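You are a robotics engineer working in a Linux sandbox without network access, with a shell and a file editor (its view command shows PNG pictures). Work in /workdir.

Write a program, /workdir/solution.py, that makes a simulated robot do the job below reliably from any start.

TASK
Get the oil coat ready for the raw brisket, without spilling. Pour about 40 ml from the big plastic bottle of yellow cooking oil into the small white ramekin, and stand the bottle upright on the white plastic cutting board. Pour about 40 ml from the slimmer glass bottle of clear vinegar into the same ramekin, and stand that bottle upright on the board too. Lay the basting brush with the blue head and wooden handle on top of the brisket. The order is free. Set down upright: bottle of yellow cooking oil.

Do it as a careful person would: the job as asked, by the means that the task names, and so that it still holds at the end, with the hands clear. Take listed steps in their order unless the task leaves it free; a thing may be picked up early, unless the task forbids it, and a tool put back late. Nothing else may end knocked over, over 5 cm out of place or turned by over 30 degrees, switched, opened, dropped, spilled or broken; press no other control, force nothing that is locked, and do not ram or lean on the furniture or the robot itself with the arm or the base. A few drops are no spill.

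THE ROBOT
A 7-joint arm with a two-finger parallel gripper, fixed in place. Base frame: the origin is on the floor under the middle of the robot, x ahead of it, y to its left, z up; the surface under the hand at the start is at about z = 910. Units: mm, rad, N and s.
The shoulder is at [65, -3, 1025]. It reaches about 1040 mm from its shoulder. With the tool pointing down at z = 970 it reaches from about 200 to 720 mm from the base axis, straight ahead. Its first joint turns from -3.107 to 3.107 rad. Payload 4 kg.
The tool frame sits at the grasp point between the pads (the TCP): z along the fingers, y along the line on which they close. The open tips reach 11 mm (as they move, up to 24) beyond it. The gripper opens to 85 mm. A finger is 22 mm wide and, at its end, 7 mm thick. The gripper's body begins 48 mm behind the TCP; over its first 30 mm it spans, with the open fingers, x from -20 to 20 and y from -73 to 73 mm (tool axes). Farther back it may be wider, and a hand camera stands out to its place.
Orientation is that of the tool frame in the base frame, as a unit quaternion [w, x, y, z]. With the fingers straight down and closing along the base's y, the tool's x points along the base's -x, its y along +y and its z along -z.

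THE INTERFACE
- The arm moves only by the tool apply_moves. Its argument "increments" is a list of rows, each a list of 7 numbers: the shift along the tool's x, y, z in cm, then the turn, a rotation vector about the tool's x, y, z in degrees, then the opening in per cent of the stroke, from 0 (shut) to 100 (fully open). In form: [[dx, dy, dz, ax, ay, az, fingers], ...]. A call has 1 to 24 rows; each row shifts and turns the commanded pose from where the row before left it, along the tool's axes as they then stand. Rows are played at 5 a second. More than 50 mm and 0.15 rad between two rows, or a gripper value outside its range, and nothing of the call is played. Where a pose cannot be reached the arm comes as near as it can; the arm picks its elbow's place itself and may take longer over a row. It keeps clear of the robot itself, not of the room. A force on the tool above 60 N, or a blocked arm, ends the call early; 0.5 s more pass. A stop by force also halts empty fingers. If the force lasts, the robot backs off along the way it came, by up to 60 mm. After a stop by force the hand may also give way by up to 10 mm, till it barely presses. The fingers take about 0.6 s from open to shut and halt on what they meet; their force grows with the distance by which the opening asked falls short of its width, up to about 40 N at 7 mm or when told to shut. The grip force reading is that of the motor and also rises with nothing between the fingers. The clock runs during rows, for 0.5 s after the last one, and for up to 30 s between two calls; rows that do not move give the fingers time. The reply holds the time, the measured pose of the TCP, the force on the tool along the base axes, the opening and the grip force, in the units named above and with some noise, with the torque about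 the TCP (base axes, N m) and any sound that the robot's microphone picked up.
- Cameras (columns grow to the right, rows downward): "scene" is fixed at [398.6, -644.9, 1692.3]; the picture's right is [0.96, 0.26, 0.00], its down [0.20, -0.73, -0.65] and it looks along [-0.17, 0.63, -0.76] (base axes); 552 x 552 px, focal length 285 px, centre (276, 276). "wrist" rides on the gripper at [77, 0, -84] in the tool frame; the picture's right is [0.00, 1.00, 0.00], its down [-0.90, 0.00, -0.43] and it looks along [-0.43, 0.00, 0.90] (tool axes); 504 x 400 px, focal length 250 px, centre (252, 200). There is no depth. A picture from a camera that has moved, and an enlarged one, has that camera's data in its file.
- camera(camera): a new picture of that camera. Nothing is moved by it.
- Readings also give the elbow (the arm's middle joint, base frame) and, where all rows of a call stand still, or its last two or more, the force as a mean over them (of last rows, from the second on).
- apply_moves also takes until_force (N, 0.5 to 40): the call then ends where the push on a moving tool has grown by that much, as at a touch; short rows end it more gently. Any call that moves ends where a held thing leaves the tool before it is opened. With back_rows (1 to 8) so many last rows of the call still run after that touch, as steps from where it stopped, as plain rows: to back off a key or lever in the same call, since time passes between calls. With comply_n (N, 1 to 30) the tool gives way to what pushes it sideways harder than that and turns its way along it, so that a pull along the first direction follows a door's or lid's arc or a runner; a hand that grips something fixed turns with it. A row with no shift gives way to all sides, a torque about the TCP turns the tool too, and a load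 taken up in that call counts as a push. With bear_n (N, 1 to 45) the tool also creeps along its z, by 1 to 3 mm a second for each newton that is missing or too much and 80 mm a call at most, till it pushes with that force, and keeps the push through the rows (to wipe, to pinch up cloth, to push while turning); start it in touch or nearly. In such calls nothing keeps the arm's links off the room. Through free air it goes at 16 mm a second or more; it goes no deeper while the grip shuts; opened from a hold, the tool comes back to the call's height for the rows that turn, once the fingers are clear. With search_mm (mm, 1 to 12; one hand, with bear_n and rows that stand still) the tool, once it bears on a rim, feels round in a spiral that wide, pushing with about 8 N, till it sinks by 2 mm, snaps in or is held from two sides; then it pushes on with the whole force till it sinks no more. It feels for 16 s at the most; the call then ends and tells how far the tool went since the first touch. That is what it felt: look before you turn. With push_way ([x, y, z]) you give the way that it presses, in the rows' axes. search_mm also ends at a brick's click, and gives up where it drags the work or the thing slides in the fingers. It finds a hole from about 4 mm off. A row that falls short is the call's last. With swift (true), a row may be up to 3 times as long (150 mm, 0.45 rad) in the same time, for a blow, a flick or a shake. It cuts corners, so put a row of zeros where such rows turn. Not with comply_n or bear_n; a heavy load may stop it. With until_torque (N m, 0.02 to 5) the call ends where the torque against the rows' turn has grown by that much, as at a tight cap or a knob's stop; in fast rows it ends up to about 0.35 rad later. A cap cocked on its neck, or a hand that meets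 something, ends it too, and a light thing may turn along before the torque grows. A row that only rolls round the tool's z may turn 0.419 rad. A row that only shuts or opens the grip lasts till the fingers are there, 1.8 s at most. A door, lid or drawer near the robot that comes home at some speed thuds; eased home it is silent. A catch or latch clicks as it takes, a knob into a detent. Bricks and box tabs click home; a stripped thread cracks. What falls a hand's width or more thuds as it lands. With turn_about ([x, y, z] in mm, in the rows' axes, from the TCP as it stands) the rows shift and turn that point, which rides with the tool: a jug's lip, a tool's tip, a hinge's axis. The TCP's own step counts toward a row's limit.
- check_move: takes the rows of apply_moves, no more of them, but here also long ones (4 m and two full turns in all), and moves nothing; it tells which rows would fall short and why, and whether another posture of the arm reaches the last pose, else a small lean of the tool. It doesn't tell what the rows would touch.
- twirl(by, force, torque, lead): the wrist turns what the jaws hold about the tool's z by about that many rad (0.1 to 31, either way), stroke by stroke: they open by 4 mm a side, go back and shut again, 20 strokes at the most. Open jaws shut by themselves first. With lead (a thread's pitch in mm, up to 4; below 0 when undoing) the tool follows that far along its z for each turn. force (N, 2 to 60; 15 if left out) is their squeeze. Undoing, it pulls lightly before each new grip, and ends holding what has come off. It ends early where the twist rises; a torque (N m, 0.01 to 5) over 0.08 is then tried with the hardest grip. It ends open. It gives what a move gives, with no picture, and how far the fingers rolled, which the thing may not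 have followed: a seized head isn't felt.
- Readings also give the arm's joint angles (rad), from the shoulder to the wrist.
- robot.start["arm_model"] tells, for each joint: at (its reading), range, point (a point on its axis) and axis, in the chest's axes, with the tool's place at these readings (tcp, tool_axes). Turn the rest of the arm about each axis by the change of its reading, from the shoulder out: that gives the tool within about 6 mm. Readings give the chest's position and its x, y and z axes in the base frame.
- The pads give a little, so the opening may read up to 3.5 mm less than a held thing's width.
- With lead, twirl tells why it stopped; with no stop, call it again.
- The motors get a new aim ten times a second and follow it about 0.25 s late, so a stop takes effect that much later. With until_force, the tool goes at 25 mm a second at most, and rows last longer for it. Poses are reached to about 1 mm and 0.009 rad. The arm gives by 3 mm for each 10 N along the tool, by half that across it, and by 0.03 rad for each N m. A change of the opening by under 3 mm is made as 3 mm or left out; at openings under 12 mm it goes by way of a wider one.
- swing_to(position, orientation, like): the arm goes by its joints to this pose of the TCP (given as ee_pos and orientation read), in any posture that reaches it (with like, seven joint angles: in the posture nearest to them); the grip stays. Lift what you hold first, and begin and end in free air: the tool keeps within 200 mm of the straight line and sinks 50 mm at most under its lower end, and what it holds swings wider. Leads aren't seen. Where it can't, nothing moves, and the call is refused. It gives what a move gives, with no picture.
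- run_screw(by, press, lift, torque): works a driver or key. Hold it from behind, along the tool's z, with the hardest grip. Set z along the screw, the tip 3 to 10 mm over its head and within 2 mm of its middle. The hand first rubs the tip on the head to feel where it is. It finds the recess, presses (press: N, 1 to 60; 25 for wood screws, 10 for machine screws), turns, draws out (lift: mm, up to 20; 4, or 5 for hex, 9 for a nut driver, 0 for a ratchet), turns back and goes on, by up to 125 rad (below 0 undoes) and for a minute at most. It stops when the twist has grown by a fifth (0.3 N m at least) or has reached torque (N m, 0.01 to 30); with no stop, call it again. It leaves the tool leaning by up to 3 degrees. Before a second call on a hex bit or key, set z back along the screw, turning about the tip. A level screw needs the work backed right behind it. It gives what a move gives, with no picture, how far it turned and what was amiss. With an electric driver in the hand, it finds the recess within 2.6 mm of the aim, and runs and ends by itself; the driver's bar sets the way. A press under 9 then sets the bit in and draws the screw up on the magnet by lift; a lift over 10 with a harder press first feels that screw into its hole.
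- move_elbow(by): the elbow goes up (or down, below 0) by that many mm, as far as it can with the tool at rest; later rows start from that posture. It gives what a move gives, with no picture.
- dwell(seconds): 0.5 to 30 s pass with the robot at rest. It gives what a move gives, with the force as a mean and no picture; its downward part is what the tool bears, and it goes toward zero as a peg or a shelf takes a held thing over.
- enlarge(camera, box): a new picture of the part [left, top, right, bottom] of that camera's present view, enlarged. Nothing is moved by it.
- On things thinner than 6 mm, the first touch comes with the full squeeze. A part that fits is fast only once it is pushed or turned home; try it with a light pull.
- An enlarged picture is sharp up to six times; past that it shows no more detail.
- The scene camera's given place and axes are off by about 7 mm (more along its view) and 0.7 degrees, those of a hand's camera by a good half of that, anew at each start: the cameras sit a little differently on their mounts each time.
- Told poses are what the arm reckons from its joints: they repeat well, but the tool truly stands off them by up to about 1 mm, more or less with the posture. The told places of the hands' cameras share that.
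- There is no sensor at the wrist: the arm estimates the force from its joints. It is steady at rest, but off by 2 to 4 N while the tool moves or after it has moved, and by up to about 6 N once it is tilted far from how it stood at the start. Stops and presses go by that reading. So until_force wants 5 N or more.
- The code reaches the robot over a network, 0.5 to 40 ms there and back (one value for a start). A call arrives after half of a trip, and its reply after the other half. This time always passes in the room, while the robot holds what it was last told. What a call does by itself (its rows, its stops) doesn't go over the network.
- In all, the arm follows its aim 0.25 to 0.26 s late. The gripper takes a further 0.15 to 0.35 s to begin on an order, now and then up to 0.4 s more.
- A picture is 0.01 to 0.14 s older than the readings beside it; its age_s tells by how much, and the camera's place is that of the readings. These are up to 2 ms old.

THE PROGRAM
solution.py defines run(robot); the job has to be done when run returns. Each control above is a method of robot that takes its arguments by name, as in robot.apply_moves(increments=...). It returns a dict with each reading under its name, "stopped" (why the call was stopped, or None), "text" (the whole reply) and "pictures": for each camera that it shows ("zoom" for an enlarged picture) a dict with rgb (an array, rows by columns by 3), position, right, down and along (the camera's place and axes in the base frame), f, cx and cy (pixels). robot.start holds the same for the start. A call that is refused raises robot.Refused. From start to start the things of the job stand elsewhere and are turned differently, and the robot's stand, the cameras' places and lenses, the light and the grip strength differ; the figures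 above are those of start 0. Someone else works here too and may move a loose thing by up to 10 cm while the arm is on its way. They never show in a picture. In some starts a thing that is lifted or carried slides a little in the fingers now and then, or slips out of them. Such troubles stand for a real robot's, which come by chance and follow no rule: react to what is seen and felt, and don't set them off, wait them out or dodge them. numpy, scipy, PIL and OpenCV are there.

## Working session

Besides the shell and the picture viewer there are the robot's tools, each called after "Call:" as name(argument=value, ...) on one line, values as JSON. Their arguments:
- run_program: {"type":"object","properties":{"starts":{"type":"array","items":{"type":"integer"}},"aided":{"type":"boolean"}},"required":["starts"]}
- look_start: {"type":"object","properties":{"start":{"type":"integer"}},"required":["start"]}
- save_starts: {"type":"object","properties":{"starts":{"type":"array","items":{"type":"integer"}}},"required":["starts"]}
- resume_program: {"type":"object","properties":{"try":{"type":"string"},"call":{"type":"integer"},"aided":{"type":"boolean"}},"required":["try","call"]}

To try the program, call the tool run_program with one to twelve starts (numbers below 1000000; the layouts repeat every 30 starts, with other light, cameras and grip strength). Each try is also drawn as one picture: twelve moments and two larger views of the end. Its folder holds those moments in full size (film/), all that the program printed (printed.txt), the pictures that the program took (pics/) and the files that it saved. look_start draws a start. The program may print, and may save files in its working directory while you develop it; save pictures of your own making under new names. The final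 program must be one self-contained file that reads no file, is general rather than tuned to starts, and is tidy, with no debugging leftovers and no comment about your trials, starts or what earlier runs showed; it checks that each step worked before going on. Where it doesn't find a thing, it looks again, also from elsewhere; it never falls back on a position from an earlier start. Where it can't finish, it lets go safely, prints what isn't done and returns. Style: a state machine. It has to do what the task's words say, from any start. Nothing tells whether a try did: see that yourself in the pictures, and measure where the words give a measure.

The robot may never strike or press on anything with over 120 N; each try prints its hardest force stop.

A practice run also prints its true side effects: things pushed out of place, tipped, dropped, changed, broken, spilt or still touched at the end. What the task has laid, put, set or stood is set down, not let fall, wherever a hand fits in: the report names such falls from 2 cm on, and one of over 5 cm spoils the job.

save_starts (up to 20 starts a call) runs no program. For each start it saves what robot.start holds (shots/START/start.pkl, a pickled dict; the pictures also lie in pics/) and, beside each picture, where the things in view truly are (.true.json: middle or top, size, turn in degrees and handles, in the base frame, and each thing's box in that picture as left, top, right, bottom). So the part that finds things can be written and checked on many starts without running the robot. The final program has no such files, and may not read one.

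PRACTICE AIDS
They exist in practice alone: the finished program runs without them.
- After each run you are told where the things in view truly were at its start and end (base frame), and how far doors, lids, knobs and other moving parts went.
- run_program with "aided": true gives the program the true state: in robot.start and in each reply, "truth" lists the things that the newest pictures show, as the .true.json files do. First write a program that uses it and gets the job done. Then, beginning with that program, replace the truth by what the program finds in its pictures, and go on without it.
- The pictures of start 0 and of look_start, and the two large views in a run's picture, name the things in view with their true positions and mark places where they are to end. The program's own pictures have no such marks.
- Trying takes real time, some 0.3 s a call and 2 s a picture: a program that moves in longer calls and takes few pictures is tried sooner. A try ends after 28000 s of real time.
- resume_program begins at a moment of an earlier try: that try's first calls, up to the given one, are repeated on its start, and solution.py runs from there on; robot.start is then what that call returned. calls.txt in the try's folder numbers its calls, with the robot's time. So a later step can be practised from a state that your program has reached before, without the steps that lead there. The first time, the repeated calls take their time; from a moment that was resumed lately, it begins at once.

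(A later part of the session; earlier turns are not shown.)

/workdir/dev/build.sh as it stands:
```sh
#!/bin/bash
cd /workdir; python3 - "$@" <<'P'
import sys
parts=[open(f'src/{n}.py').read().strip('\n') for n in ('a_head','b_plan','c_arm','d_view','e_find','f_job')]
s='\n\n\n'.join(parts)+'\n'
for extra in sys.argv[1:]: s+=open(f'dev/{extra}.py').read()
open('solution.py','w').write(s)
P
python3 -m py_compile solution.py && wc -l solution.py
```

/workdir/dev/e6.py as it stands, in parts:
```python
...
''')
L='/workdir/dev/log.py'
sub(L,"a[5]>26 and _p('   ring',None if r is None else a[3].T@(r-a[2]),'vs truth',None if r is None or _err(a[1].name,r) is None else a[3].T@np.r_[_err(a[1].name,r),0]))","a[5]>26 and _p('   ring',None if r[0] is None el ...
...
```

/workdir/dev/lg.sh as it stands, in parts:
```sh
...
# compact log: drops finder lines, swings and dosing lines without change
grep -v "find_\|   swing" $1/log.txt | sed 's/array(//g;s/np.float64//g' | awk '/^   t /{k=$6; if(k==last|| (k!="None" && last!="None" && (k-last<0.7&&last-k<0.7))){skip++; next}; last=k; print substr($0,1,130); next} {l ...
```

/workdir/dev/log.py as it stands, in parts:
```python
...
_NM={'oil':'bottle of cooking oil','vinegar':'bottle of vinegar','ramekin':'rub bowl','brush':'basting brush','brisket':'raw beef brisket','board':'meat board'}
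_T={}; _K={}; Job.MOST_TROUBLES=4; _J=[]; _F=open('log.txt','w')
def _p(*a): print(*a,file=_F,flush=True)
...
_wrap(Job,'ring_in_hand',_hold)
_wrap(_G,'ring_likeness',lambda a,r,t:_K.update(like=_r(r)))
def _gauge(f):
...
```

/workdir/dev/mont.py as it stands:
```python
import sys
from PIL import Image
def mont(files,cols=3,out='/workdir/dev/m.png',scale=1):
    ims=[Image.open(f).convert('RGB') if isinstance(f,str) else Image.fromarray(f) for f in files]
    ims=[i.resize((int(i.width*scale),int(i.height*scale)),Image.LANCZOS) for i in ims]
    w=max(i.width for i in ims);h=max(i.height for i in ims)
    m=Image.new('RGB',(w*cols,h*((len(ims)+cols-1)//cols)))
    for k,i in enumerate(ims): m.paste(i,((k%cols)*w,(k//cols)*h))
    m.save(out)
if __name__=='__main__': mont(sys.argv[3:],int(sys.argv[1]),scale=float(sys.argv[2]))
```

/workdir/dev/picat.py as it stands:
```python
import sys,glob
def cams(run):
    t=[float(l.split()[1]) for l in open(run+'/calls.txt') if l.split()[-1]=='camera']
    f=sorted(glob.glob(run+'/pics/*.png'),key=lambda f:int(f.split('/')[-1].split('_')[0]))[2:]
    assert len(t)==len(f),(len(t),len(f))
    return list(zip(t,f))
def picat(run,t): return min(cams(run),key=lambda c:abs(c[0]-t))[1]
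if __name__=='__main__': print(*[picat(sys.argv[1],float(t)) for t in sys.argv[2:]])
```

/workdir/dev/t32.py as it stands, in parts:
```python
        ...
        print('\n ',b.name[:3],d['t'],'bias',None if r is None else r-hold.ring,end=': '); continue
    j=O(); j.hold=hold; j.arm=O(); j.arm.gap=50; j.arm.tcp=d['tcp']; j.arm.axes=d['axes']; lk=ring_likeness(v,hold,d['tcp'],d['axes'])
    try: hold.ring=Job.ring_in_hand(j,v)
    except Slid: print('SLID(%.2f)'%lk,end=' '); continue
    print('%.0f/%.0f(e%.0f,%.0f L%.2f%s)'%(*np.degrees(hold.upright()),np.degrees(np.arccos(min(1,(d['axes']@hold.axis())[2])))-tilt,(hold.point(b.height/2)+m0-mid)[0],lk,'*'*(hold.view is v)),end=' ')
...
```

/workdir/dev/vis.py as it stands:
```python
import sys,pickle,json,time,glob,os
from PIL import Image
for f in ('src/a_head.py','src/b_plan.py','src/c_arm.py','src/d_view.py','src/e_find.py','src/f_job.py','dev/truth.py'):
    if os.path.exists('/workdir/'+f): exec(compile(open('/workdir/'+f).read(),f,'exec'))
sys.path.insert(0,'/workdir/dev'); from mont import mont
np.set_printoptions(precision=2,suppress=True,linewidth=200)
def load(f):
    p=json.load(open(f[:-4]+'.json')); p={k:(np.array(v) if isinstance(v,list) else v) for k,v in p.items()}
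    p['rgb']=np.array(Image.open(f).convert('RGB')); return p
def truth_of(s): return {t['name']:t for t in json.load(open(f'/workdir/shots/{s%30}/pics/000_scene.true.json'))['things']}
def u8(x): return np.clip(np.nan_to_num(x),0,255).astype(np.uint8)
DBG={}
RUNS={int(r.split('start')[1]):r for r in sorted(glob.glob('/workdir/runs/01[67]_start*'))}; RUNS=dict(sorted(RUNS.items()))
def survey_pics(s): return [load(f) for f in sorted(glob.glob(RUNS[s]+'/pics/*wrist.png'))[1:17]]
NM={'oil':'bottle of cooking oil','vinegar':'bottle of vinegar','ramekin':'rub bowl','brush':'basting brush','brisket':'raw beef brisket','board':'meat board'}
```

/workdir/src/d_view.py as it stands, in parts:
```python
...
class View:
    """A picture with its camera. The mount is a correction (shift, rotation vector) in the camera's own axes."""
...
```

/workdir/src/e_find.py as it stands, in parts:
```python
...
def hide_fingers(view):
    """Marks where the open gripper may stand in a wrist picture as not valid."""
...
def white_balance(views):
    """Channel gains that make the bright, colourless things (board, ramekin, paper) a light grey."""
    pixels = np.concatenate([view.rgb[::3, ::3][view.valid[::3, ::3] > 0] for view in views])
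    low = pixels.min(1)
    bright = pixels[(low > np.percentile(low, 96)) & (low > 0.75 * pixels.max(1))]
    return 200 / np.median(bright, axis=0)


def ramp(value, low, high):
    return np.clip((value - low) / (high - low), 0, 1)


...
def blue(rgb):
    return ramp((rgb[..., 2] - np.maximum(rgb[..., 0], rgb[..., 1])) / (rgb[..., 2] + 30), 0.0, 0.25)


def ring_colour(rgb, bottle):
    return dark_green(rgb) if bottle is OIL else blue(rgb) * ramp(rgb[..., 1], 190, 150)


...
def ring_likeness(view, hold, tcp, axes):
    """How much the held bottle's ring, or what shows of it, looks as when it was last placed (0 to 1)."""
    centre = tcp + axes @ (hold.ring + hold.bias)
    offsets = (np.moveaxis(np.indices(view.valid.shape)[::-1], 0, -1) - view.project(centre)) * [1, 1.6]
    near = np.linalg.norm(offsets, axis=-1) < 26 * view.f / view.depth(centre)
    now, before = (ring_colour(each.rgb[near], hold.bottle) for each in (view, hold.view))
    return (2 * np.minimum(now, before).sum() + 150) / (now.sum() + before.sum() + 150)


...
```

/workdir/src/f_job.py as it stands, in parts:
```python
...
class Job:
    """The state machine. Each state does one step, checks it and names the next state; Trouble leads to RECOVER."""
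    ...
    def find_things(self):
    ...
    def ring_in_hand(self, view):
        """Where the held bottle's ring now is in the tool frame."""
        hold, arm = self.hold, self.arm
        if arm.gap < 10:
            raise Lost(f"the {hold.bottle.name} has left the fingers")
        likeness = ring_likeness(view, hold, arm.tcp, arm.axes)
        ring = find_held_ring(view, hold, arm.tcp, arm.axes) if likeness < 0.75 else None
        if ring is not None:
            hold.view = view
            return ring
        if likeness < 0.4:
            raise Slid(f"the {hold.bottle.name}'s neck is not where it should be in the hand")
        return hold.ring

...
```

```bash
cd /workdir; python3 - <<'P'
import sys
sys.path.insert(0,'dev'); from ed import *
sub(E,"blue(rgb) * ramp(rgb[..., 1], 190, 150)","blue(rgb) ** 2 * ramp(rgb[..., 1], 190, 150)")
P
B=vinegar python3 dev/t32.py runs/029_start* runs/028_start* runs/026_start13 runs/026_start5 2>&1 | sed 's/-0\/-0//g;s/(e-\?[01],-\?[01] /(/g' | cut -c1-220
```

```text
runs/029_start11
  vin 220.5 bias [-0.2 -0.8  2.2]: 3/-0(e3,1 L0.09*) 
  vin 319.6 bias [1.4 0.3 0.6]: (L0.97) -1/0(L0.09*) -1/0(L0.92) -1/0(L0.91) -1/0(L0.80) -1/0(L0.81) -1/0(L0.85) -1/0(e-3,-1 L0.82) 
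runs/029_start14
  vin 243.5 bias [-1.4  1.3  3.2]: (L0.96) (L0.88) (L0.86) (L0.86) (L0.86) (L0.86) (L0.88) (L0.90) 
runs/029_start16
  vin 161.6 bias [-0.9  2.3  0.7]: (L0.99) (L0.92) (L0.90) (L0.89) (L0.90) (L0.93) (L0.98) 
runs/029_start28
  vin 203.1 bias [-3.2 -0.7  1.3]: (L0.97) (L0.90) (L0.87) (L0.85) (L0.86) (L0.90) (L0.94) 
runs/029_start4
  vin 158.7 bias None: -4/-1(e4,-2 L0.21*) 
  vin 253.7 bias None: (L0.95) (L0.84) (L0.70) (L0.62) (L0.69) (L0.85) SLID(0.33) 
runs/029_start8
  vin 175.1 bias None: (L0.94) SLID(0.22) 13/4(L0.16*) 13/4(L0.96) 13/4(L0.92) 13/4(e0,-2 L0.89) 
  vin 307.1 bias None: (L0.97) (L0.78) -2/0(L0.41*) -2/0(L0.95) -2/0(L0.95) -2/0(L0.91) -2/0(L0.91) 
runs/028_start14
  vin 318.8 bias [-1.3 -0.3  2. ]: (L0.99) (L0.93) (L0.90) (L0.90) (L0.90) (L0.89) (L0.94) (L0.98) 
runs/028_start19
  vin 191.5 bias [7.1 3.8 3.1]: (L0.99) (e-1,-4 L0.93) (e1,-6 L0.78) 11/-1(e-0,-5 L0.50*) 11/-1(e-0,-6 L0.89) 11/-1(e0,-6 L0.93) 11/-1(e1,-2 L0.87) 11/-1(L0.86) 
runs/028_start2
  vin 181.1 bias [-0.7  1.4  3. ]: (L0.97) 4/1(e-1,2 L0.40*) 4/1(e-1,2 L0.93) 4/1(e-0,2 L0.90) 4/1(e-1,2 L0.91) 4/1(e-1,2 L0.95) 4/1(e0,2 L0.91) 
runs/028_start22
  vin 194.7 bias [-2.4  1.6  2.7]: (L0.99) -1/1(L0.70*) 6/4(L0.68*) 6/4(L0.94) 6/4(L0.94) 6/4(e-2,0 L0.92) 6/4(L0.92) 
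runs/028_start4
  vin 167.8 bias None: (L0.95) (L0.76) (L0.72) (L0.73) (L0.72) (L0.69) (L0.80) 2/-0(e1,-3 L0.13*) 2/-0(e2,-3 L0.98) 
  vin 331.6 bias None: (L0.98) (L0.83) SLID(0.04) SLID(0.04) SLID(0.05) 2/12(e-8,-12 L0.05*) 17/-2(e3,-0 L0.20*) 17/-2(e2,-0 L0.97) 
  vin 481.9 bias None: (L0.96) (L0.70) (L0.65) (L0.61) (L0.65) (L0.73) 5/-1(e1,-3 L0.06*) 
runs/028_start8
  vin 219.0 bias [-1.6  4.2  1.1]: 2/1(e3,1 L0.06*) 
  vin 312.6 bias [-1.1  5.5  1.8]: 4/3(e5,1 L0.05*) 
  vin 409.1 bias None: (L0.99) 6/-1(e2,-3 L0.12*) 6/-1(e3,-2 L0.83) 6/-1(e2,-2 L0.83) 6/-1(e3,-2 L0.82) 22/1(L0.07*) 26/-2(e3,3 L0.20*) 26/-2(e-1,3 L0.92) 
runs/026_start13
  vin 246.2 bias [-4.   1.3  2.3]: (L0.96) (L0.86) (L0.88) (L0.88) (L0.87) (L0.88) (L0.91) 
runs/026_start5
  vin 293.5 bias [-1.2  0.  -0.1]: (L0.99) (L0.88) (L0.92) (L0.92) (L0.93) (L0.92) (L0.97) 
```

```bash
cd /workdir; python3 dev/t41.py runs/029_start8 187.6 2>&1 | grep -v None | head -32 | paste - - ; python3 dev/mont.py 3 0.8 $(python3 dev/picat.py runs/029_start8 175.2 187.6) $(python3 dev/picat.py runs/029_start4 313)
```

```text
38 [ 84.6  -0.1 -25.4] [ 82.4  -4.7 -26.4] 0.16	38 [ 85.9  -0.  -19.5] [ 82.8  -3.4 -21. ] 0.19
38 [ 87.3  -0.  -13.7] [ 83.1  -1.8 -15.7] 0.21	38 [88.6 -0.  -7.8] [ 83.1   0.3 -10.5] 0.24
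38 [90.  0. -2.] [84.   1.  -4.9] 0.3	38 [91.4  0.   3.8] [85.2  1.5  0.9] 0.34
38 [92.7  0.   9.7] [86.   1.8  6.5] 0.29	38 [94.1  0.  15.5] [86.2  2.3 11.8] 0.26
38 [95.4  0.1 21.4] [86.5  5.9 17.2] 0.28	10 [ 82.2   1.2 -16.8] [ 84.7  -2.2 -15.7] 0.23
10 [ 83.2   1.3 -10.9] [ 84.6   0.2 -10.3] 0.26	10 [84.2  1.4 -5. ] [85.5  0.9 -4.4] 0.31
10 [85.2  1.5  0.9] [86.5  1.4  1.5] 0.37	10 [86.1  1.6  6.8] [87.2  1.8  7.3] 0.3
10 [87.1  1.8 12.7] [87.8  2.7 13.1] 0.27	10 [88.1  1.9 18.7] [88.3  5.8 18.8] 0.31
10 [89.   2.  24.6] [88.7  7.2 24.4] 0.32	6 [85.4  1.3 -4.4] [85.2  0.9 -4.5] 0.31
6 [85.8  1.4 -2.4] [85.5  1.1 -2.5] 0.34	6 [86.1  1.4 -0.4] [85.8  1.3 -0.6] 0.35
6 [86.5  1.4  1.5] [86.2  1.4  1.4] 0.36	6 [86.8  1.5  3.5] [86.5  1.6  3.3] 0.35
6 [87.2  1.5  5.5] [86.8  1.6  5.3] 0.33	6 [87.5  1.6  7.4] [87.   1.8  7.2] 0.3
```

View /workdir/dev/m.png

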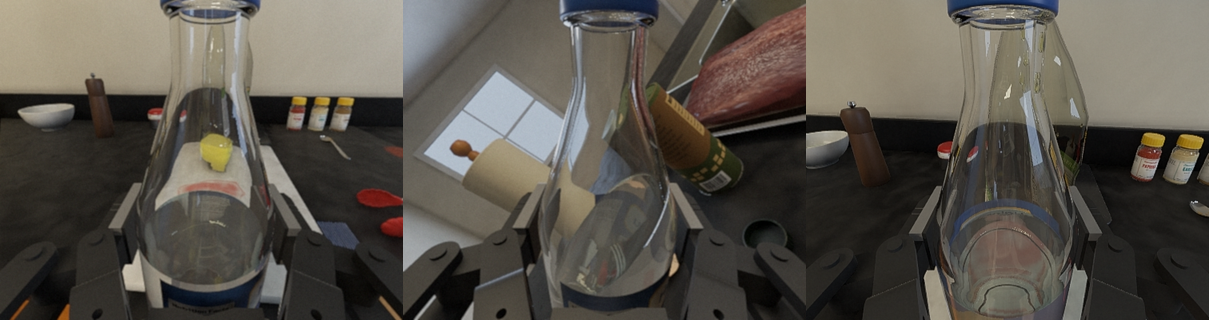

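```bash
cd /workdir; python3 - <<'P'
import sys
sys.path.insert(0,'dev'); from ed import *
sub(E,'''    """How much the held bottle's ring, or what shows of it, looks as when it was last placed (0 to 1)."""''','''    """How much what shows of the held ring looks as when it was last placed, and how much of that it still covers."""''')
sub(E,'''    return (2 * np.minimum(now, before).sum() + 150) / (now.sum() + before.sum() + 150)''','''    common = np.minimum(now, before).sum() + 75
    return 2 * common / (now.sum() + before.sum() + 150), common / (before.sum() + 75)''')
sub(F,"likeness = ring_likeness(","likeness, cover = ring_likeness(")
sub(F,"if likeness < 0.4:","if likeness < 0.4 and cover < 0.6:")
sub('dev/log.py',"like=_r(r)","like=f'{r[0]:.2f}/{r[1]:.2f}'")
s=open('dev/t32.py').read().replace("lk=ring_likeness(v,hold,d['tcp'],d['axes'])","lk,cv=ring_likeness(v,hold,d['tcp'],d['axes'])").replace("'SLID(%.2f)'%lk","'SLID(%.2f %.2f)'%(lk,cv)").replace("L%.2f%s","L%.2f/%.1f%s").replace(",lk,'*'",",lk,cv,'*'")
open('dev/t32.py','w').write(s)
P
python3 dev/t32.py runs/029_start4 runs/029_start8 runs/028_start4 runs/028_start8 runs/028_start14 2>&1 | sed 's/-0\/-0//g;s/(e-\?[01],-\?[01] /(/g' | cut -c1-260
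```

```text
runs/029_start4
  oil 80.1 bias [-2.9  0.6  4.5]: (L0.96/0.9) 0/7(L0.07/0.1*) -2/10(L0.22/0.2*) -2/10(L0.89/0.9) -2/10(L0.81/0.9) -3/11(L0.32/0.4*) 
  vin 158.7 bias None: -4/-1(e4,-2 L0.21/0.1*) 
  vin 253.7 bias None: (L0.95/0.9) (L0.84/0.8) (L0.70/0.6) (L0.62/0.5) (L0.69/0.5) (L0.85/0.8) (e-1,5 L0.33/0.6) 
runs/029_start8
  oil 81.0 bias [-0.1  2.7  1.2]: (L0.90/0.9) -7/13(L0.08/0.1*) -5/15(L0.08/0.1*) -5/15(L0.82/0.8) -5/15(L0.87/0.8) -5/15(L0.86/0.9) -7/11(L0.27/0.3*) -7/11(L0.94/0.9) 
  vin 175.1 bias None: (L0.94/0.9) SLID(0.22 0.51) 13/4(L0.16/0.8*) 13/4(L0.96/1.0) 13/4(L0.92/0.9) 13/4(e0,-2 L0.89/1.0) 
  vin 307.1 bias None: (L0.97/1.0) (L0.78/0.8) -2/0(L0.41/0.7*) -2/0(L0.95/0.9) -2/0(L0.95/0.9) -2/0(L0.91/0.9) -2/0(L0.91/0.9) 
runs/028_start4
  oil 80.0 bias [-3.4  0.1  2.8]: (L0.95/0.9) -1/5(L0.19/0.2*) -1/5(L0.80/0.7) -1/5(L0.77/0.6) -1/5(L0.79/0.7) -1/5(L0.93/0.9) -1/5(L0.85/0.8) -1/5(L0.86/0.8) 
  vin 167.8 bias None: (L0.95/1.0) (L0.76/0.8) (L0.72/0.7) (L0.73/0.7) (L0.72/0.7) (L0.69/0.6) (L0.80/0.8) 2/-0(e1,-3 L0.13/0.3*) 2/-0(e2,-3 L0.98/1.0) 
  vin 331.6 bias None: (L0.98/1.0) (L0.83/0.9) SLID(0.04 0.05) SLID(0.04 0.05) SLID(0.05 0.05) 2/12(e-8,-12 L0.05/0.0*) 17/-2(e3,-0 L0.20/0.2*) 17/-2(e2,-0 L0.97/1.0) 
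  vin 481.9 bias None: (L0.96/1.0) (L0.70/0.8) (L0.65/0.7) (L0.61/0.6) (L0.65/0.7) (L0.73/0.8) 5/-1(e1,-3 L0.06/0.1*) 
runs/028_start8
  oil 76.8 bias [-0.4  2.6  1.5]: (L0.91/0.9) -6/12(L0.08/0.1*) -5/12(L0.73/0.7*) -5/12(L0.85/0.8) -5/12(L0.88/0.8) -5/12(L0.86/0.9) 
  vin 219.0 bias [-1.6  4.2  1.1]: 2/1(e3,1 L0.06/0.0*) 
  vin 312.6 bias [-1.1  5.5  1.8]: 4/3(e5,1 L0.05/0.0*) 
  vin 409.1 bias None: (L0.99/1.0) 6/-1(e2,-3 L0.12/0.2*) 6/-1(e3,-2 L0.83/0.9) 6/-1(e2,-2 L0.83/0.9) 6/-1(e3,-2 L0.82/0.9) 22/1(L0.07/0.1*) 26/-2(e3,3 L0.20/0.2*) 26/-2(e-1,3 L0.92/0.9) 
runs/028_start14
  oil 119.1 bias [-1.3  1.5  2.4]: (L0.91/0.9) (L0.68/0.6) SLID(0.24 0.20) 13/-8(L0.26/0.3*) 15/-5(e1,4 L0.66/0.6*) 15/-5(e-3,5 L0.76/0.8) 
  oil 239.0 bias [-1.6  0.9  3.5]: (L0.92/0.9) -3/5(L0.39/0.5*) -3/5(L0.76/0.7) -4/5(L0.71/0.6*) -4/5(L0.87/0.9) -4/5(L0.75/0.9*) -2/5(L0.72/0.7*) 
  vin 318.8 bias [-1.3 -0.3  2. ]: (L0.99/1.0) (L0.93/0.9) (L0.90/0.9) (L0.90/0.9) (L0.90/0.9) (L0.89/0.9) (L0.94/0.9) (L0.98/1.0) 
```

```bash
cd /workdir; python3 - <<'P'
import sys
sys.path.insert(0,'dev'); from ed import *
sub(F,"if likeness < 0.4 and cover < 0.6:","if cover < 0.33:")
sub('dev/log.py',"Job.MOST_TROUBLES=4;","Job.MOST_TROUBLES=6;")
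P
cat > dev/t42.py <<'P'
exec(open('/workdir/dev/vis.py').read())
from picat import cams
st=pickle.load(open('/workdir/shots/0/start.pkl','rb'))
class R: start=st
for run in sys.argv[1:]:
  D=pickle.load(open(run+'/looks.pkl','rb')); C=cams(run); j=Job(R); idx=[i for i,d in enumerate(D) if d['state']=='survey']
  for k in range(0,len(idx),20):
    pics=[load(C[i][1]) for i in idx[k:k+20]]
    j.balance=white_balance([hide_fingers(View(p)) for p in pics]); j.views=[hide_fingers(View(p,j.mount,j.balance)) for p in pics]; j.find_things()
    print(run,D[idx[k]]['t'],{b.name:f.round() for b,f in j.feet.items()},'brush',j.brush,'laid',j.brush_laid,j.brisket[1],'true',D[idx[k+19]]['truth'].get(NM['brush'],[0])[0],flush=True)
P
python3 dev/t42.py runs/029_start4 > /tmp/a.txt 2>&1 & python3 dev/t42.py runs/029_start16 >/tmp/b.txt 2>&1; wait; cat /tmp/a.txt /tmp/b.txt | sed 's/array(//g;s/np.float64//g'; dev/build.sh log
```

```text
runs/029_start4 4.8 {'vinegar': [210., 358., 910.]), 'oil': [293., 447., 910.])} brush ([248.  , 600.  ,   2.37]), (910.0)) laid False 953.0 true [247. 601. 916.]
runs/029_start4 184.4 {'vinegar': [210., 360., 910.]), 'oil': [-71., 709., 921.])} brush ([248. , 597. ,   2.3]), (910.0)) laid False 953.0 true [247. 601. 916.]
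runs/029_start4 337.4 {'vinegar': [ 12., 628., 921.]), 'oil': [-71., 709., 921.])} brush ([251. , 597. ,   2.3]), (910.0)) laid False 953.0 true [247. 601. 916.]
runs/029_start4 393.9 {'vinegar': [ 15., 625., 921.]), 'oil': [-71., 709., 921.])} brush ([251. , 597. ,   2.3]), (910.0)) laid False 953.0 true [247. 601. 916.]
runs/029_start4 476.9 {'vinegar': [ 10., 625., 921.]), 'oil': [-71., 709., 921.])} brush ([610.21, 214.83,   0.42]), (953.0)) laid True 953.0 true [613. 217. 958.]
runs/029_start4 532.6 {'vinegar': [ 12., 628., 921.]), 'oil': [-71., 709., 921.])} brush ([611.14, 213.39,   0.42]), (953.0)) laid True 953.0 true [613. 217. 958.]
runs/029_start16 6.2 {'vinegar': [342., 310., 910.]), 'oil': [427., 208., 910.])} brush ([524.  , 453.  ,   4.75]), (910.0)) laid False 954.0 true [521. 454. 916.]
runs/029_start16 284.0 {'vinegar': [288., 412., 921.]), 'oil': [359., 657., 921.])} brush ([ 407.25, -162.83,    2.93]), (954.0)) laid False 954.0 true [ 405. -161.  957.]
runs/029_start16 379.3 {'vinegar': [285., 412., 921.]), 'oil': [359., 658., 921.])} brush ([ 493.75, -178.26,    5.86]), (954.0)) laid True 954.0 true [ 494. -177.  958.]
1877 solution.py
```

Call:
run_program(starts=[300,301,303,306,307,309,310,315,317,320,321,327], aided=true)

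```text
start 300: the program ran to its end; ended at 296 s after 294 calls; force stops 0; side effects: none; picture: runs/030_start300/film.png
truly, at the start (base frame, mm): bottle of cooking oil middle [455.0, 155.0, 1053.0], turned -104.0 degrees; rub bowl middle [366.0, 14.0, 933.0], turned 98.0 degrees; meat board top [400.0, 490.0, 921.0], turned 90.0 degrees; bottle of vinegar middle [390.0, 263.0, 1026.0], turned 90.0 degrees; basting brush middle [550.0, 300.0, 916.0], turned 90.0 degrees; raw beef brisket middle [535.0, -221.0, 932.0]; salt dial middle [549.0, -41.0, 1066.0], turned to 0.0 degrees (shut -90.0, open 120.0); green oil cap middle [467.0, 32.0, 916.0], turned 90.0 degrees; salt canister middle [550.0, -40.0, 989.0], turned 90.0 degrees; used paper towel middle [611.0, 64.0, 923.0], its own corners [[566.0, 150.0, 911.0], [554.0, 71.0, 938.0], [664.0, 62.0, 936.0], [681.0, 102.0, 910.0]], 61% lying open; plastic board middle [400.0, 490.0, 915.0], turned 90.0 degrees; roll of paper towels middle [792.0, 120.0, 1069.0], turned 90.0 degrees; paper towel on the roll middle [791.0, 93.0, 1066.0], its own corners [[867.0, 130.0, 930.0], [887.0, 109.0, 1200.0], [743.0, 148.0, 1201.0], [743.0, 149.0, 930.0]], 5% lying open; paper towel on the roll middle [811.0, 134.0, 1067.0], its own corners [[744.0, 149.0, 930.0], [743.0, 149.0, 1201.0], [802.0, 65.0, 1204.0], [797.0, 64.0, 933.0]], 3% lying open
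truly, at the end (base frame, mm): bottle of cooking oil middle [448.0, 540.0, 1064.0], turned -60.0 degrees; rub bowl middle [366.0, 14.0, 933.0], turned 98.0 degrees; meat board top [400.0, 490.0, 921.0], turned 90.0 degrees; bottle of vinegar middle [334.0, 424.0, 1037.0], turned 96.0 degrees; basting brush middle [538.0, -229.0, 958.0], turned -21.0 degrees; raw beef brisket middle [535.0, -221.0, 932.0]
truly, parts that move: salt dial turns from -90 (shut) to 120 (open) degrees: 0 at the start, 0 to 0 on the way, 0 at the end; utensil drawer slides from 0 (shut) to 385 (open) mm: 0 at the start, 0 to 0 on the way, 0 at the end; dial turns from 0 (shut) to 355 (open) degrees: 0 at the start, 0 to 0 on the way, 0 at the end; kitchen scale tare button slides from 0 (shut) to 2 (open) mm: -0 at the start, -0 to -0 on the way, -0 at the end; head of the pepper mill turns from 0 (shut) to 3600 (open) degrees: -0 at the start, -0 to -0 on the way, -0 at the end; corner drawer slides from 0 (shut) to 425 (open) mm: 0 at the start, 0 to 0 on the way, 0 at the end
poured 44 ml of oil
poured 36 ml of vinegar
The job is done.

start 301: the program ran to its end; ended at 340 s after 372 calls; force stops 0; side effects: none; picture: runs/030_start301/film.png
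truly, at the start (base frame, mm): bottle of cooking oil middle [521.0, -294.0, 1053.0], turned 15.0 degrees; rub bowl middle [334.0, -320.0, 933.0], turned 5.0 degrees; meat board top [700.0, -7.0, 921.0], turned 45.0 degrees; bottle of vinegar middle [486.0, -149.0, 1026.0], turned 57.0 degrees; basting brush middle [672.0, -248.0, 916.0], turned 45.0 degrees; raw beef brisket middle [293.0, -605.0, 932.0]; plastic board middle [700.0, -7.0, 915.0], turned 45.0 degrees; green oil cap middle [423.0, -378.0, 916.0], turned 45.0 degrees
truly, at the end (base frame, mm): bottle of cooking oil middle [779.0, 69.0, 1064.0], turned -48.0 degrees; rub bowl middle [334.0, -320.0, 933.0], turned 5.0 degrees; meat board top [700.0, -7.0, 921.0], turned 45.0 degrees; bottle of vinegar middle [609.0, -3.0, 1037.0], turned 67.0 degrees; basting brush middle [294.0, -607.0, 958.0], turned -69.0 degrees; raw beef brisket middle [293.0, -605.0, 932.0]
truly, parts that move: salt dial turns from -90 (shut) to 120 (open) degrees: 0 at the start, 0 to 0 on the way, 0 at the end; dial turns from 0 (shut) to 355 (open) degrees: 0 at the start, 0 to 0 on the way, 0 at the end; head of the pepper mill turns from 0 (shut) to 3600 (open) degrees: -0 at the start, -0 to -0 on the way, -0 at the end; kitchen scale tare button slides from 0 (shut) to 2 (open) mm: -0 at the start, -0 to -0 on the way, -0 at the end; corner drawer slides from 0 (shut) to 425 (open) mm: 0 at the start, 0 to 0 on the way, 0 at the end; utensil drawer slides from 0 (shut) to 385 (open) mm: 0 at the start, 0 to 0 on the way, 0 at the end
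poured 41 ml of oil
poured 37 ml of vinegar
The job is done.

start 303: the program ran to its end; ended at 324 s after 338 calls; force stops 0; side effects: none; picture: runs/030_start303/film.png
truly, at the start (base frame, mm): bottle of cooking oil middle [576.0, 161.0, 1053.0], turned 60.0 degrees; rub bowl middle [461.0, 22.0, 933.0], turned 119.0 degrees; meat board top [500.0, 490.0, 921.0], turned 90.0 degrees; bottle of vinegar middle [490.0, 263.0, 1026.0], turned 90.0 degrees; basting brush middle [650.0, 300.0, 916.0], turned 90.0 degrees; raw beef brisket middle [635.0, -221.0, 932.0]; green oil cap middle [567.0, 32.0, 916.0], turned 90.0 degrees; salt canister middle [650.0, -40.0, 989.0], turned 90.0 degrees; used paper towel middle [711.0, 64.0, 923.0], its own corners [[666.0, 150.0, 911.0], [654.0, 71.0, 938.0], [764.0, 62.0, 936.0], [781.0, 102.0, 910.0]], 61% lying open; plastic board middle [500.0, 490.0, 915.0], turned 90.0 degrees
truly, at the end (base frame, mm): bottle of cooking oil middle [501.0, 601.0, 1064.0], turned 64.0 degrees; rub bowl middle [461.0, 22.0, 933.0], turned 119.0 degrees; meat board top [500.0, 490.0, 921.0], turned 90.0 degrees; bottle of vinegar middle [429.0, 364.0, 1037.0], turned 100.0 degrees; basting brush middle [637.0, -224.0, 958.0], turned -22.0 degrees; raw beef brisket middle [635.0, -221.0, 932.0]
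truly, parts that move: salt dial turns from -90 (shut) to 120 (open) degrees: 0 at the start, 0 to 0 on the way, 0 at the end; utensil drawer slides from 0 (shut) to 385 (open) mm: 0 at the start, 0 to 0 on the way, 0 at the end; dial turns from 0 (shut) to 355 (open) degrees: 0 at the start, 0 to 0 on the way, 0 at the end; head of the pepper mill turns from 0 (shut) to 3600 (open) degrees: -0 at the start, -0 to -0 on the way, -0 at the end
poured 43 ml of oil
poured 43 ml of vinegar
The job is done.

start 306: the program ran to its end; ended at 589 s after 492 calls; force stops 0; side effects: none; picture: runs/030_start306/film.png
truly, at the start (base frame, mm): bottle of cooking oil middle [476.0, 160.0, 1053.0], turned 61.0 degrees; rub bowl middle [374.0, 29.0, 933.0], turned 180.0 degrees; meat board top [400.0, 490.0, 921.0], turned 90.0 degrees; bottle of vinegar middle [357.0, 243.0, 1026.0], turned 180.0 degrees; basting brush middle [550.0, 300.0, 916.0], turned 90.0 degrees; raw beef brisket middle [535.0, -221.0, 932.0]; salt dial middle [549.0, -42.0, 1066.0], turned to 0.0 degrees (shut -90.0, open 120.0); green oil cap middle [467.0, 32.0, 916.0], turned 90.0 degrees; salt canister middle [550.0, -40.0, 989.0], turned 90.0 degrees; used paper towel middle [611.0, 63.0, 923.0], its own corners [[566.0, 149.0, 911.0], [554.0, 71.0, 938.0], [664.0, 61.0, 936.0], [681.0, 102.0, 910.0]], 61% lying open; roll of paper towels middle [792.0, 120.0, 1069.0], turned 90.0 degrees; paper towel on the roll middle [791.0, 92.0, 1066.0], its own corners [[867.0, 129.0, 930.0], [887.0, 108.0, 1200.0], [743.0, 148.0, 1201.0], [743.0, 148.0, 930.0]], 5% lying open; paper towel on the roll middle [811.0, 133.0, 1067.0], its own corners [[744.0, 149.0, 930.0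], [743.0, 148.0, 1201.0], [802.0, 65.0, 1204.0], [797.0, 64.0, 933.0]], 3% lying open; pepper lid middle [747.0, -84.0, 1039.0], turned 55.0 degrees; wooden towel holder middle [792.0, 120.0, 1089.0], turned 115.0 degrees; plastic board middle [400.0, 490.0, 915.0], turned 90.0 degrees
truly, at the end (base frame, mm): bottle of cooking oil middle [394.0, 603.0, 1064.0], turned 120.0 degrees; rub bowl middle [374.0, 29.0, 933.0], turned 180.0 degrees; meat board top [400.0, 490.0, 921.0], turned 90.0 degrees; bottle of vinegar middle [333.0, 423.0, 1037.0], turned -159.0 degrees; basting brush middle [538.0, -230.0, 958.0], turned -21.0 degrees; raw beef brisket middle [535.0, -221.0, 932.0]
truly, parts that move: salt dial turns from -90 (shut) to 120 (open) degrees: 0 at the start, 0 to 0 on the way, 0 at the end; utensil drawer slides from 0 (shut) to 385 (open) mm: 0 at the start, 0 to 0 on the way, 0 at the end; kitchen scale tare button slides from 0 (shut) to 2 (open) mm: -0 at the start, -0 to -0 on the way, -0 at the end; dial turns from 0 (shut) to 355 (open) degrees: 0 at the start, 0 to 0 on the way, 0 at the end; head of the pepper mill turns from 0 (shut) to 3600 (open) degrees: -0 at the start, -0 to -0 on the way, -0 at the end; corner drawer slides from 0 (shut) to 425 (open) mm: 0 at the start, 0 to 0 on the way, 0 at the end
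poured 36 ml of oil
GRASP: the vinegar did not come up with the hand
POUR: the held thing left the fingers
poured 37 ml of vinegar
PICK_BRUSH: the fingers did not close on the brush's handle
The job is done.

start 307: the program ran to its end; ended at 336 s after 353 calls; force stops 0; side effects: none; picture: runs/030_start307/film.png
truly, at the start (base frame, mm): bottle of cooking oil middle [476.0, 161.0, 1053.0], turned 60.0 degrees; rub bowl middle [373.0, 24.0, 933.0], turned -20.0 degrees; meat board top [400.0, 490.0, 921.0], turned 90.0 degrees; bottle of vinegar middle [352.0, 202.0, 1026.0], turned 124.0 degrees; basting brush middle [550.0, 300.0, 916.0], turned 90.0 degrees; raw beef brisket middle [535.0, -221.0, 932.0]; salt dial middle [549.0, -41.0, 1066.0], turned to 0.0 degrees (shut -90.0, open 120.0); salt canister middle [550.0, -40.0, 989.0], turned 90.0 degrees; green oil cap middle [467.0, 32.0, 916.0], turned 90.0 degrees; used paper towel middle [611.0, 64.0, 923.0], its own corners [[566.0, 150.0, 911.0], [554.0, 71.0, 938.0], [664.0, 62.0, 936.0], [681.0, 102.0, 910.0]], 61% lying open; grey baking sheet middle [517.0, -228.0, 919.0], turned 89.0 degrees; pepper lid middle [748.0, -84.0, 1039.0], turned 55.0 degrees; jar of black pepper middle [748.0, -84.0, 977.0], turned 55.0 degrees; paper towel on the roll middle [791.0, 93.0, 1066.0], its own corners [[867.0, 130.0, 930.0], [887.0, 109.0, 1200.0], [743.0, 148.0, 1201.0], [743.0, 149.0, 930.0]], 5% lying open; roll of paper towels middle [792.0, 120.0, 1069.0], turned 90.0 degrees
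truly, at the end (base frame, mm): bottle of cooking oil middle [401.0, 594.0, 1064.0], turned 120.0 degrees; rub bowl middle [373.0, 24.0, 933.0], turned -20.0 degrees; meat board top [400.0, 490.0, 921.0], turned 90.0 degrees; bottle of vinegar middle [335.0, 427.0, 1037.0], turned 149.0 degrees; basting brush middle [538.0, -232.0, 959.0], turned -20.0 degrees; raw beef brisket middle [535.0, -221.0, 932.0]
truly, parts that move: salt dial turns from -90 (shut) to 120 (open) degrees: 0 at the start, 0 to 0 on the way, 0 at the end; kitchen scale tare button slides from 0 (shut) to 2 (open) mm: -0 at the start, -0 to -0 on the way, -0 at the end; dial turns from 0 (shut) to 355 (open) degrees: 0 at the start, 0 to 0 on the way, 0 at the end; head of the pepper mill turns from 0 (shut) to 3600 (open) degrees: -0 at the start, -0 to -0 on the way, -0 at the end; corner drawer slides from 0 (shut) to 425 (open) mm: 0 at the start, 0 to 0 on the way, 0 at the end
poured 36 ml of oil
poured 37 ml of vinegar
The job is done.

start 309: the program ran to its end; ended at 590 s after 479 calls; force stops 0; side effects: none; picture: runs/030_start309/film.png
truly, at the start (base frame, mm): bottle of cooking oil middle [517.0, 217.0, 1053.0], turned -1.0 degrees; rub bowl middle [430.0, 42.0, 933.0], turned 5.0 degrees; meat board top [450.0, 540.0, 921.0], turned 90.0 degrees; bottle of vinegar middle [402.0, 270.0, 1026.0], turned -179.0 degrees; basting brush middle [600.0, 350.0, 916.0], turned 90.0 degrees; raw beef brisket middle [585.0, -171.0, 932.0]; plastic board middle [450.0, 540.0, 915.0], turned 90.0 degrees
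truly, at the end (base frame, mm): bottle of cooking oil middle [493.0, 599.0, 1064.0], turned 21.0 degrees; rub bowl middle [430.0, 42.0, 933.0], turned 5.0 degrees; meat board top [450.0, 540.0, 921.0], turned 90.0 degrees; bottle of vinegar middle [383.0, 474.0, 1037.0], turned -169.0 degrees; basting brush middle [588.0, -179.0, 958.0], turned -19.0 degrees; raw beef brisket middle [585.0, -171.0, 932.0]
truly, parts that move: salt dial turns from -90 (shut) to 120 (open) degrees: 0 at the start, 0 to 0 on the way, 0 at the end; utensil drawer slides from 0 (shut) to 385 (open) mm: 0 at the start, 0 to 0 on the way, 0 at the end; kitchen scale tare button slides from 0 (shut) to 2 (open) mm: -0 at the start, -0 to -0 on the way, -0 at the end; head of the pepper mill turns from 0 (shut) to 3600 (open) degrees: -0 at the start, -0 to -0 on the way, -0 at the end; dial turns from 0 (shut) to 355 (open) degrees: 0 at the start, 0 to 0 on the way, 0 at the end; corner drawer slides from 0 (shut) to 425 (open) mm: 0 at the start, 0 to 0 on the way, 0 at the end
POUR: the level in the ramekin cannot be read
POUR: the level in the ramekin cannot be read
poured 40 ml of oil
poured 41 ml of vinegar
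The job is done.

start 310: the program ran to its end; ended at 339 s after 303 calls; force stops 0; side effects: none; picture: runs/030_start310/film.png
truly, at the start (base frame, mm): bottle of cooking oil middle [521.0, -152.0, 1053.0], turned 15.0 degrees; rub bowl middle [304.0, -219.0, 933.0], turned 43.0 degrees; meat board top [700.0, 134.0, 921.0], turned 45.0 degrees; bottle of vinegar middle [532.0, -19.0, 1026.0], turned 45.0 degrees; basting brush middle [672.0, -106.0, 916.0], turned 45.0 degrees; raw beef brisket middle [293.0, -464.0, 932.0]; head of the pepper mill middle [637.0, 566.0, 1053.0], turned to -0.0 degrees (shut 0.0, open 3600.0); plastic board middle [700.0, 134.0, 915.0], turned 45.0 degrees
truly, at the end (base frame, mm): bottle of cooking oil middle [809.0, 180.0, 1064.0], turned 44.0 degrees; rub bowl middle [304.0, -219.0, 933.0], turned 43.0 degrees; meat board top [700.0, 134.0, 921.0], turned 45.0 degrees; bottle of vinegar middle [608.0, 138.0, 1037.0], turned 80.0 degrees; basting brush middle [293.0, -467.0, 958.0], turned -67.0 degrees; raw beef brisket middle [293.0, -464.0, 932.0]
truly, parts that move: head of the pepper mill turns from 0 (shut) to 3600 (open) degrees: -0 at the start, -0 to -0 on the way, -0 at the end; salt dial turns from -90 (shut) to 120 (open) degrees: 0 at the start, 0 to 0 on the way, 0 at the end; dial turns from 0 (shut) to 355 (open) degrees: 0 at the start, 0 to 0 on the way, 0 at the end; kitchen scale tare button slides from 0 (shut) to 2 (open) mm: -0 at the start, -0 to -0 on the way, -0 at the end; corner drawer slides from 0 (shut) to 425 (open) mm: 0 at the start, 0 to 0 on the way, 0 at the end
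poured 42 ml of oil
poured 37 ml of vinegar
The job is done.

start 315: the program ran to its end; ended at 358 s after 317 calls; force stops 0; side effects: none; picture: runs/030_start315/film.png
truly, at the start (base frame, mm): bottle of cooking oil middle [426.0, 161.0, 1053.0], turned 60.0 degrees; rub bowl middle [321.0, 9.0, 933.0], turned 157.0 degrees; meat board top [350.0, 490.0, 921.0], turned 90.0 degrees; bottle of vinegar middle [306.0, 176.0, 1026.0], turned -157.0 degrees; basting brush middle [500.0, 300.0, 916.0], turned 90.0 degrees; raw beef brisket middle [485.0, -221.0, 932.0]; salt dial middle [499.0, -41.0, 1066.0], turned to 0.0 degrees (shut -90.0, open 120.0); green oil cap middle [417.0, 32.0, 916.0], turned 90.0 degrees; salt canister middle [500.0, -40.0, 989.0], turned 90.0 degrees; used paper towel middle [561.0, 64.0, 923.0], its own corners [[516.0, 150.0, 911.0], [504.0, 71.0, 938.0], [614.0, 62.0, 936.0], [631.0, 102.0, 910.0]], 61% lying open; plastic board middle [350.0, 490.0, 915.0], turned 90.0 degrees; roll of paper towels middle [742.0, 120.0, 1069.0], turned 90.0 degrees; paper towel on the roll middle [741.0, 93.0, 1066.0], its own corners [[817.0, 130.0, 930.0], [837.0, 109.0, 1200.0], [693.0, 148.0, 1201.0], [693.0, 149.0, 930.0]], 5% lying open; paper towel on the roll middle [761.0, 134.0, 1067.0], its own corners [[694.0, 149.0, 930.0], [693.0, 148.0, 1201.0], [752.0, 65.0, 1204.0], [747.0, 64.0, 933.0]], 3% lying open; tongs middle [692.0, 397.0, 925.0], turned 172.0 degrees; wooden towel holder middle [742.0, 120.0, 1089.0], turned 115.0 degrees
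truly, at the end (base frame, mm): bottle of cooking oil middle [301.0, 387.0, 1064.0], turned 102.0 degrees; rub bowl middle [321.0, 9.0, 933.0], turned 157.0 degrees; meat board top [350.0, 490.0, 921.0], turned 90.0 degrees; bottle of vinegar middle [418.0, 613.0, 1037.0], turned -178.0 degrees; basting brush middle [492.0, -237.0, 958.0], turned -23.0 degrees; raw beef brisket middle [485.0, -221.0, 932.0]; salt dial middle [499.0, -41.0, 1066.0], turned to 0.0 degrees (shut -90.0, open 120.0)
truly, parts that move: salt dial turns from -90 (shut) to 120 (open) degrees: 0 at the start, 0 to 0 on the way, 0 at the end; kitchen scale tare button slides from 0 (shut) to 2 (open) mm: -0 at the start, -0 to -0 on the way, -0 at the end; dial turns from 0 (shut) to 355 (open) degrees: 0 at the start, 0 to 0 on the way, 0 at the end; head of the pepper mill turns from 0 (shut) to 3600 (open) degrees: -0 at the start, -0 to -0 on the way, -0 at the end
poured 41 ml of oil
poured 39 ml of vinegar
The job is done.

start 317: the program ran to its end; ended at 314 s after 302 calls; force stops 0; side effects: none; picture: runs/030_start317/film.png
truly, at the start (base frame, mm): bottle of cooking oil middle [521.0, -294.0, 1053.0], turned 15.0 degrees; rub bowl middle [356.0, -277.0, 933.0], turned 53.0 degrees; meat board top [700.0, -7.0, 921.0], turned 45.0 degrees; bottle of vinegar middle [469.0, -173.0, 1026.0], turned -25.0 degrees; basting brush middle [672.0, -248.0, 916.0], turned 45.0 degrees; raw beef brisket middle [293.0, -605.0, 932.0]; plastic board middle [700.0, -7.0, 915.0], turned 45.0 degrees; green oil cap middle [423.0, -378.0, 916.0], turned 45.0 degrees
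truly, at the end (base frame, mm): bottle of cooking oil middle [777.0, 62.0, 1064.0], turned -51.0 degrees; rub bowl middle [356.0, -277.0, 933.0], turned 53.0 degrees; meat board top [700.0, -7.0, 921.0], turned 45.0 degrees; bottle of vinegar middle [606.0, -7.0, 1037.0], turned 0.0 degrees; basting brush middle [294.0, -614.0, 958.0], turned -70.0 degrees; raw beef brisket middle [293.0, -605.0, 932.0]; head of the pepper mill middle [636.0, 424.0, 1053.0], turned to -0.0 degrees (shut 0.0, open 3600.0)
truly, parts that move: salt dial turns from -90 (shut) to 120 (open) degrees: 0 at the start, 0 to 0 on the way, 0 at the end; dial turns from 0 (shut) to 355 (open) degrees: 0 at the start, 0 to 0 on the way, 0 at the end; head of the pepper mill turns from 0 (shut) to 3600 (open) degrees: -0 at the start, -0 to -0 on the way, -0 at the end; kitchen scale tare button slides from 0 (shut) to 2 (open) mm: -0 at the start, -0 to -0 on the way, -0 at the end; utensil drawer slides from 0 (shut) to 385 (open) mm: 0 at the start, 0 to 0 on the way, 0 at the end; corner drawer slides from 0 (shut) to 425 (open) mm: 0 at the start, 0 to 0 on the way, 0 at the end
poured 41 ml of oil
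poured 38 ml of vinegar
The job is done.

start 320: the program ran to its end; ended at 522 s after 427 calls; force stops 0; side effects: none; picture: runs/030_start320/film.png
truly, at the start (base frame, mm): bottle of cooking oil middle [532.0, 255.0, 1053.0], turned 9.0 degrees; rub bowl middle [418.0, 64.0, 933.0], turned -94.0 degrees; meat board top [450.0, 540.0, 921.0], turned 90.0 degrees; bottle of vinegar middle [393.0, 254.0, 1026.0], turned -140.0 degrees; basting brush middle [744.0, 350.0, 916.0], turned 10.0 degrees; raw beef brisket middle [585.0, -171.0, 932.0]; salt dial middle [599.0, 9.0, 1066.0], turned to 0.0 degrees (shut -90.0, open 120.0); salt canister middle [600.0, 10.0, 989.0], turned 90.0 degrees; green oil cap middle [517.0, 82.0, 916.0], turned 90.0 degrees; used paper towel middle [661.0, 114.0, 923.0], its own corners [[616.0, 200.0, 911.0], [604.0, 121.0, 938.0], [714.0, 112.0, 936.0], [731.0, 152.0, 910.0]], 61% lying open; grey baking sheet middle [567.0, -178.0, 919.0], turned 89.0 degrees
truly, at the end (base frame, mm): bottle of cooking oil middle [495.0, 437.0, 1064.0], turned 20.0 degrees; rub bowl middle [418.0, 64.0, 933.0], turned -94.0 degrees; meat board top [450.0, 540.0, 921.0], turned 90.0 degrees; bottle of vinegar middle [382.0, 670.0, 1037.0], turned -155.0 degrees; basting brush middle [588.0, -175.0, 958.0], turned -21.0 degrees; raw beef brisket middle [585.0, -171.0, 932.0]
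truly, parts that move: salt dial turns from -90 (shut) to 120 (open) degrees: 0 at the start, 0 to 0 on the way, 0 at the end; kitchen scale tare button slides from 0 (shut) to 2 (open) mm: -0 at the start, -0 to -0 on the way, -0 at the end; corner drawer slides from 0 (shut) to 425 (open) mm: 0 at the start, 0 to 0 on the way, 0 at the end; dial turns from 0 (shut) to 355 (open) degrees: 0 at the start, 0 to 0 on the way, 0 at the end; head of the pepper mill turns from 0 (shut) to 3600 (open) degrees: -0 at the start, -0 to -0 on the way, -0 at the end
poured 36 ml of oil
POUR: the vinegar's neck is not where it should be in the hand
poured 41 ml of vinegar
PICK_BRUSH: the fingers did not close on the brush's handle
The job is done.

start 321: the program ran to its end; ended at 434 s after 357 calls; force stops 0; side effects: none; picture: runs/030_start321/film.png
truly, at the start (base frame, mm): bottle of cooking oil middle [309.0, 392.0, 1053.0], turned 92.0 degrees; rub bowl middle [313.0, 229.0, 933.0], turned 116.0 degrees; meat board top [350.0, 740.0, 921.0], turned 90.0 degrees; bottle of vinegar middle [568.0, 494.0, 1026.0], turned 1.0 degrees; basting brush middle [500.0, 550.0, 916.0], turned 90.0 degrees; raw beef brisket middle [485.0, 29.0, 932.0]; salt dial middle [499.0, 209.0, 1066.0], turned to 0.0 degrees (shut -90.0, open 120.0); salt canister middle [500.0, 210.0, 989.0], turned 90.0 degrees; green oil cap middle [417.0, 282.0, 916.0], turned 90.0 degrees; used paper towel middle [560.0, 314.0, 923.0], its own corners [[516.0, 400.0, 911.0], [504.0, 321.0, 938.0], [614.0, 312.0, 936.0], [631.0, 352.0, 910.0]], 61% lying open; grey baking sheet middle [467.0, 22.0, 919.0], turned 89.0 degrees
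truly, at the end (base frame, mm): bottle of cooking oil middle [359.0, 854.0, 1064.0], turned 102.0 degrees; rub bowl middle [313.0, 229.0, 933.0], turned 116.0 degrees; meat board top [350.0, 740.0, 921.0], turned 90.0 degrees; bottle of vinegar middle [287.0, 686.0, 1037.0], turned 74.0 degrees; basting brush middle [497.0, 10.0, 958.0], turned -22.0 degrees; raw beef brisket middle [485.0, 29.0, 932.0]; salt dial middle [499.0, 209.0, 1066.0], turned to 0.0 degrees (shut -90.0, open 120.0); salt canister middle [500.0, 210.0, 989.0], turned 90.0 degrees; pepper lid middle [697.0, 166.0, 1039.0], turned 55.0 degrees; green oil cap middle [417.0, 282.0, 916.0], turned 90.0 degrees
truly, parts that move: salt dial turns from -90 (shut) to 120 (open) degrees: 0 at the start, 0 to 0 on the way, 0 at the end; utensil drawer slides from 0 (shut) to 385 (open) mm: 0 at the start, 0 to 0 on the way, 0 at the end; kitchen scale tare button slides from 0 (shut) to 2 (open) mm: -0 at the start, -0 to -0 on the way, -0 at the end; dial turns from 0 (shut) to 355 (open) degrees: 0 at the start, 0 to 0 on the way, 0 at the end; head of the pepper mill turns from 0 (shut) to 3600 (open) degrees: -0 at the start, -0 to -0 on the way, -0 at the end; corner drawer slides from 0 (shut) to 425 (open) mm: 0 at the start, 0 to 0 on the way, 0 at the end; mixer tap spout turns from 0 (shut) to 60 (open) degrees: 0 at the start, 0 to 0 on the way, 0 at the end
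POUR: the oil's neck is not where it should be in the hand
poured 47 ml of oil
poured 38 ml of vinegar
The job is done.

start 327: the program ran to its end; ended at 331 s after 332 calls; force stops 0; side effects: none; picture: runs/030_start327/film.png
truly, at the start (base frame, mm): bottle of cooking oil middle [484.0, 160.0, 1053.0], turned 1.0 degrees; rub bowl middle [416.0, 22.0, 933.0], turned 119.0 degrees; meat board top [450.0, 490.0, 921.0], turned 90.0 degrees; bottle of vinegar middle [440.0, 263.0, 1026.0], turned 90.0 degrees; basting brush middle [600.0, 300.0, 916.0], turned 90.0 degrees; raw beef brisket middle [585.0, -221.0, 932.0]; salt dial middle [599.0, -42.0, 1066.0], turned to 0.0 degrees (shut -90.0, open 120.0); green oil cap middle [517.0, 32.0, 916.0], turned 90.0 degrees; salt canister middle [600.0, -40.0, 989.0], turned 90.0 degrees; used paper towel middle [661.0, 63.0, 923.0], its own corners [[616.0, 149.0, 911.0], [604.0, 71.0, 938.0], [714.0, 61.0, 936.0], [731.0, 102.0, 910.0]], 61% lying open; plastic board middle [450.0, 490.0, 915.0], turned 90.0 degrees; roll of paper towels middle [842.0, 120.0, 1069.0], turned 90.0 degrees; paper towel on the roll middle [841.0, 92.0, 1066.0], its own corners [[917.0, 129.0, 930.0], [937.0, 108.0, 1200.0], [793.0, 148.0, 1201.0], [793.0, 148.0, 930.0]], 5% lying open; paper towel on the roll middle [861.0, 133.0, 1067.0], its own corners [[794.0, 149.0, 930.0], [793.0, 148.0, 1201.0], [852.0, 65.0, 1204.0], [847.0, 64.0, 933.0]], 3% lying open
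truly, at the end (base frame, mm): bottle of cooking oil middle [500.0, 551.0, 1064.0], turned 25.0 degrees; rub bowl middle [416.0, 22.0, 933.0], turned 119.0 degrees; meat board top [450.0, 490.0, 921.0], turned 90.0 degrees; bottle of vinegar middle [451.0, 362.0, 1037.0], turned 99.0 degrees; basting brush middle [587.0, -233.0, 959.0], turned -20.0 degrees; raw beef brisket middle [585.0, -221.0, 932.0]
truly, parts that move: salt dial turns from -90 (shut) to 120 (open) degrees: 0 at the start, 0 to 0 on the way, 0 at the end; utensil drawer slides from 0 (shut) to 385 (open) mm: 0 at the start, 0 to 0 on the way, 0 at the end; kitchen scale tare button slides from 0 (shut) to 2 (open) mm: -0 at the start, -0 to -0 on the way, -0 at the end
poured 41 ml of oil
poured 39 ml of vinegar
The job is done.
```

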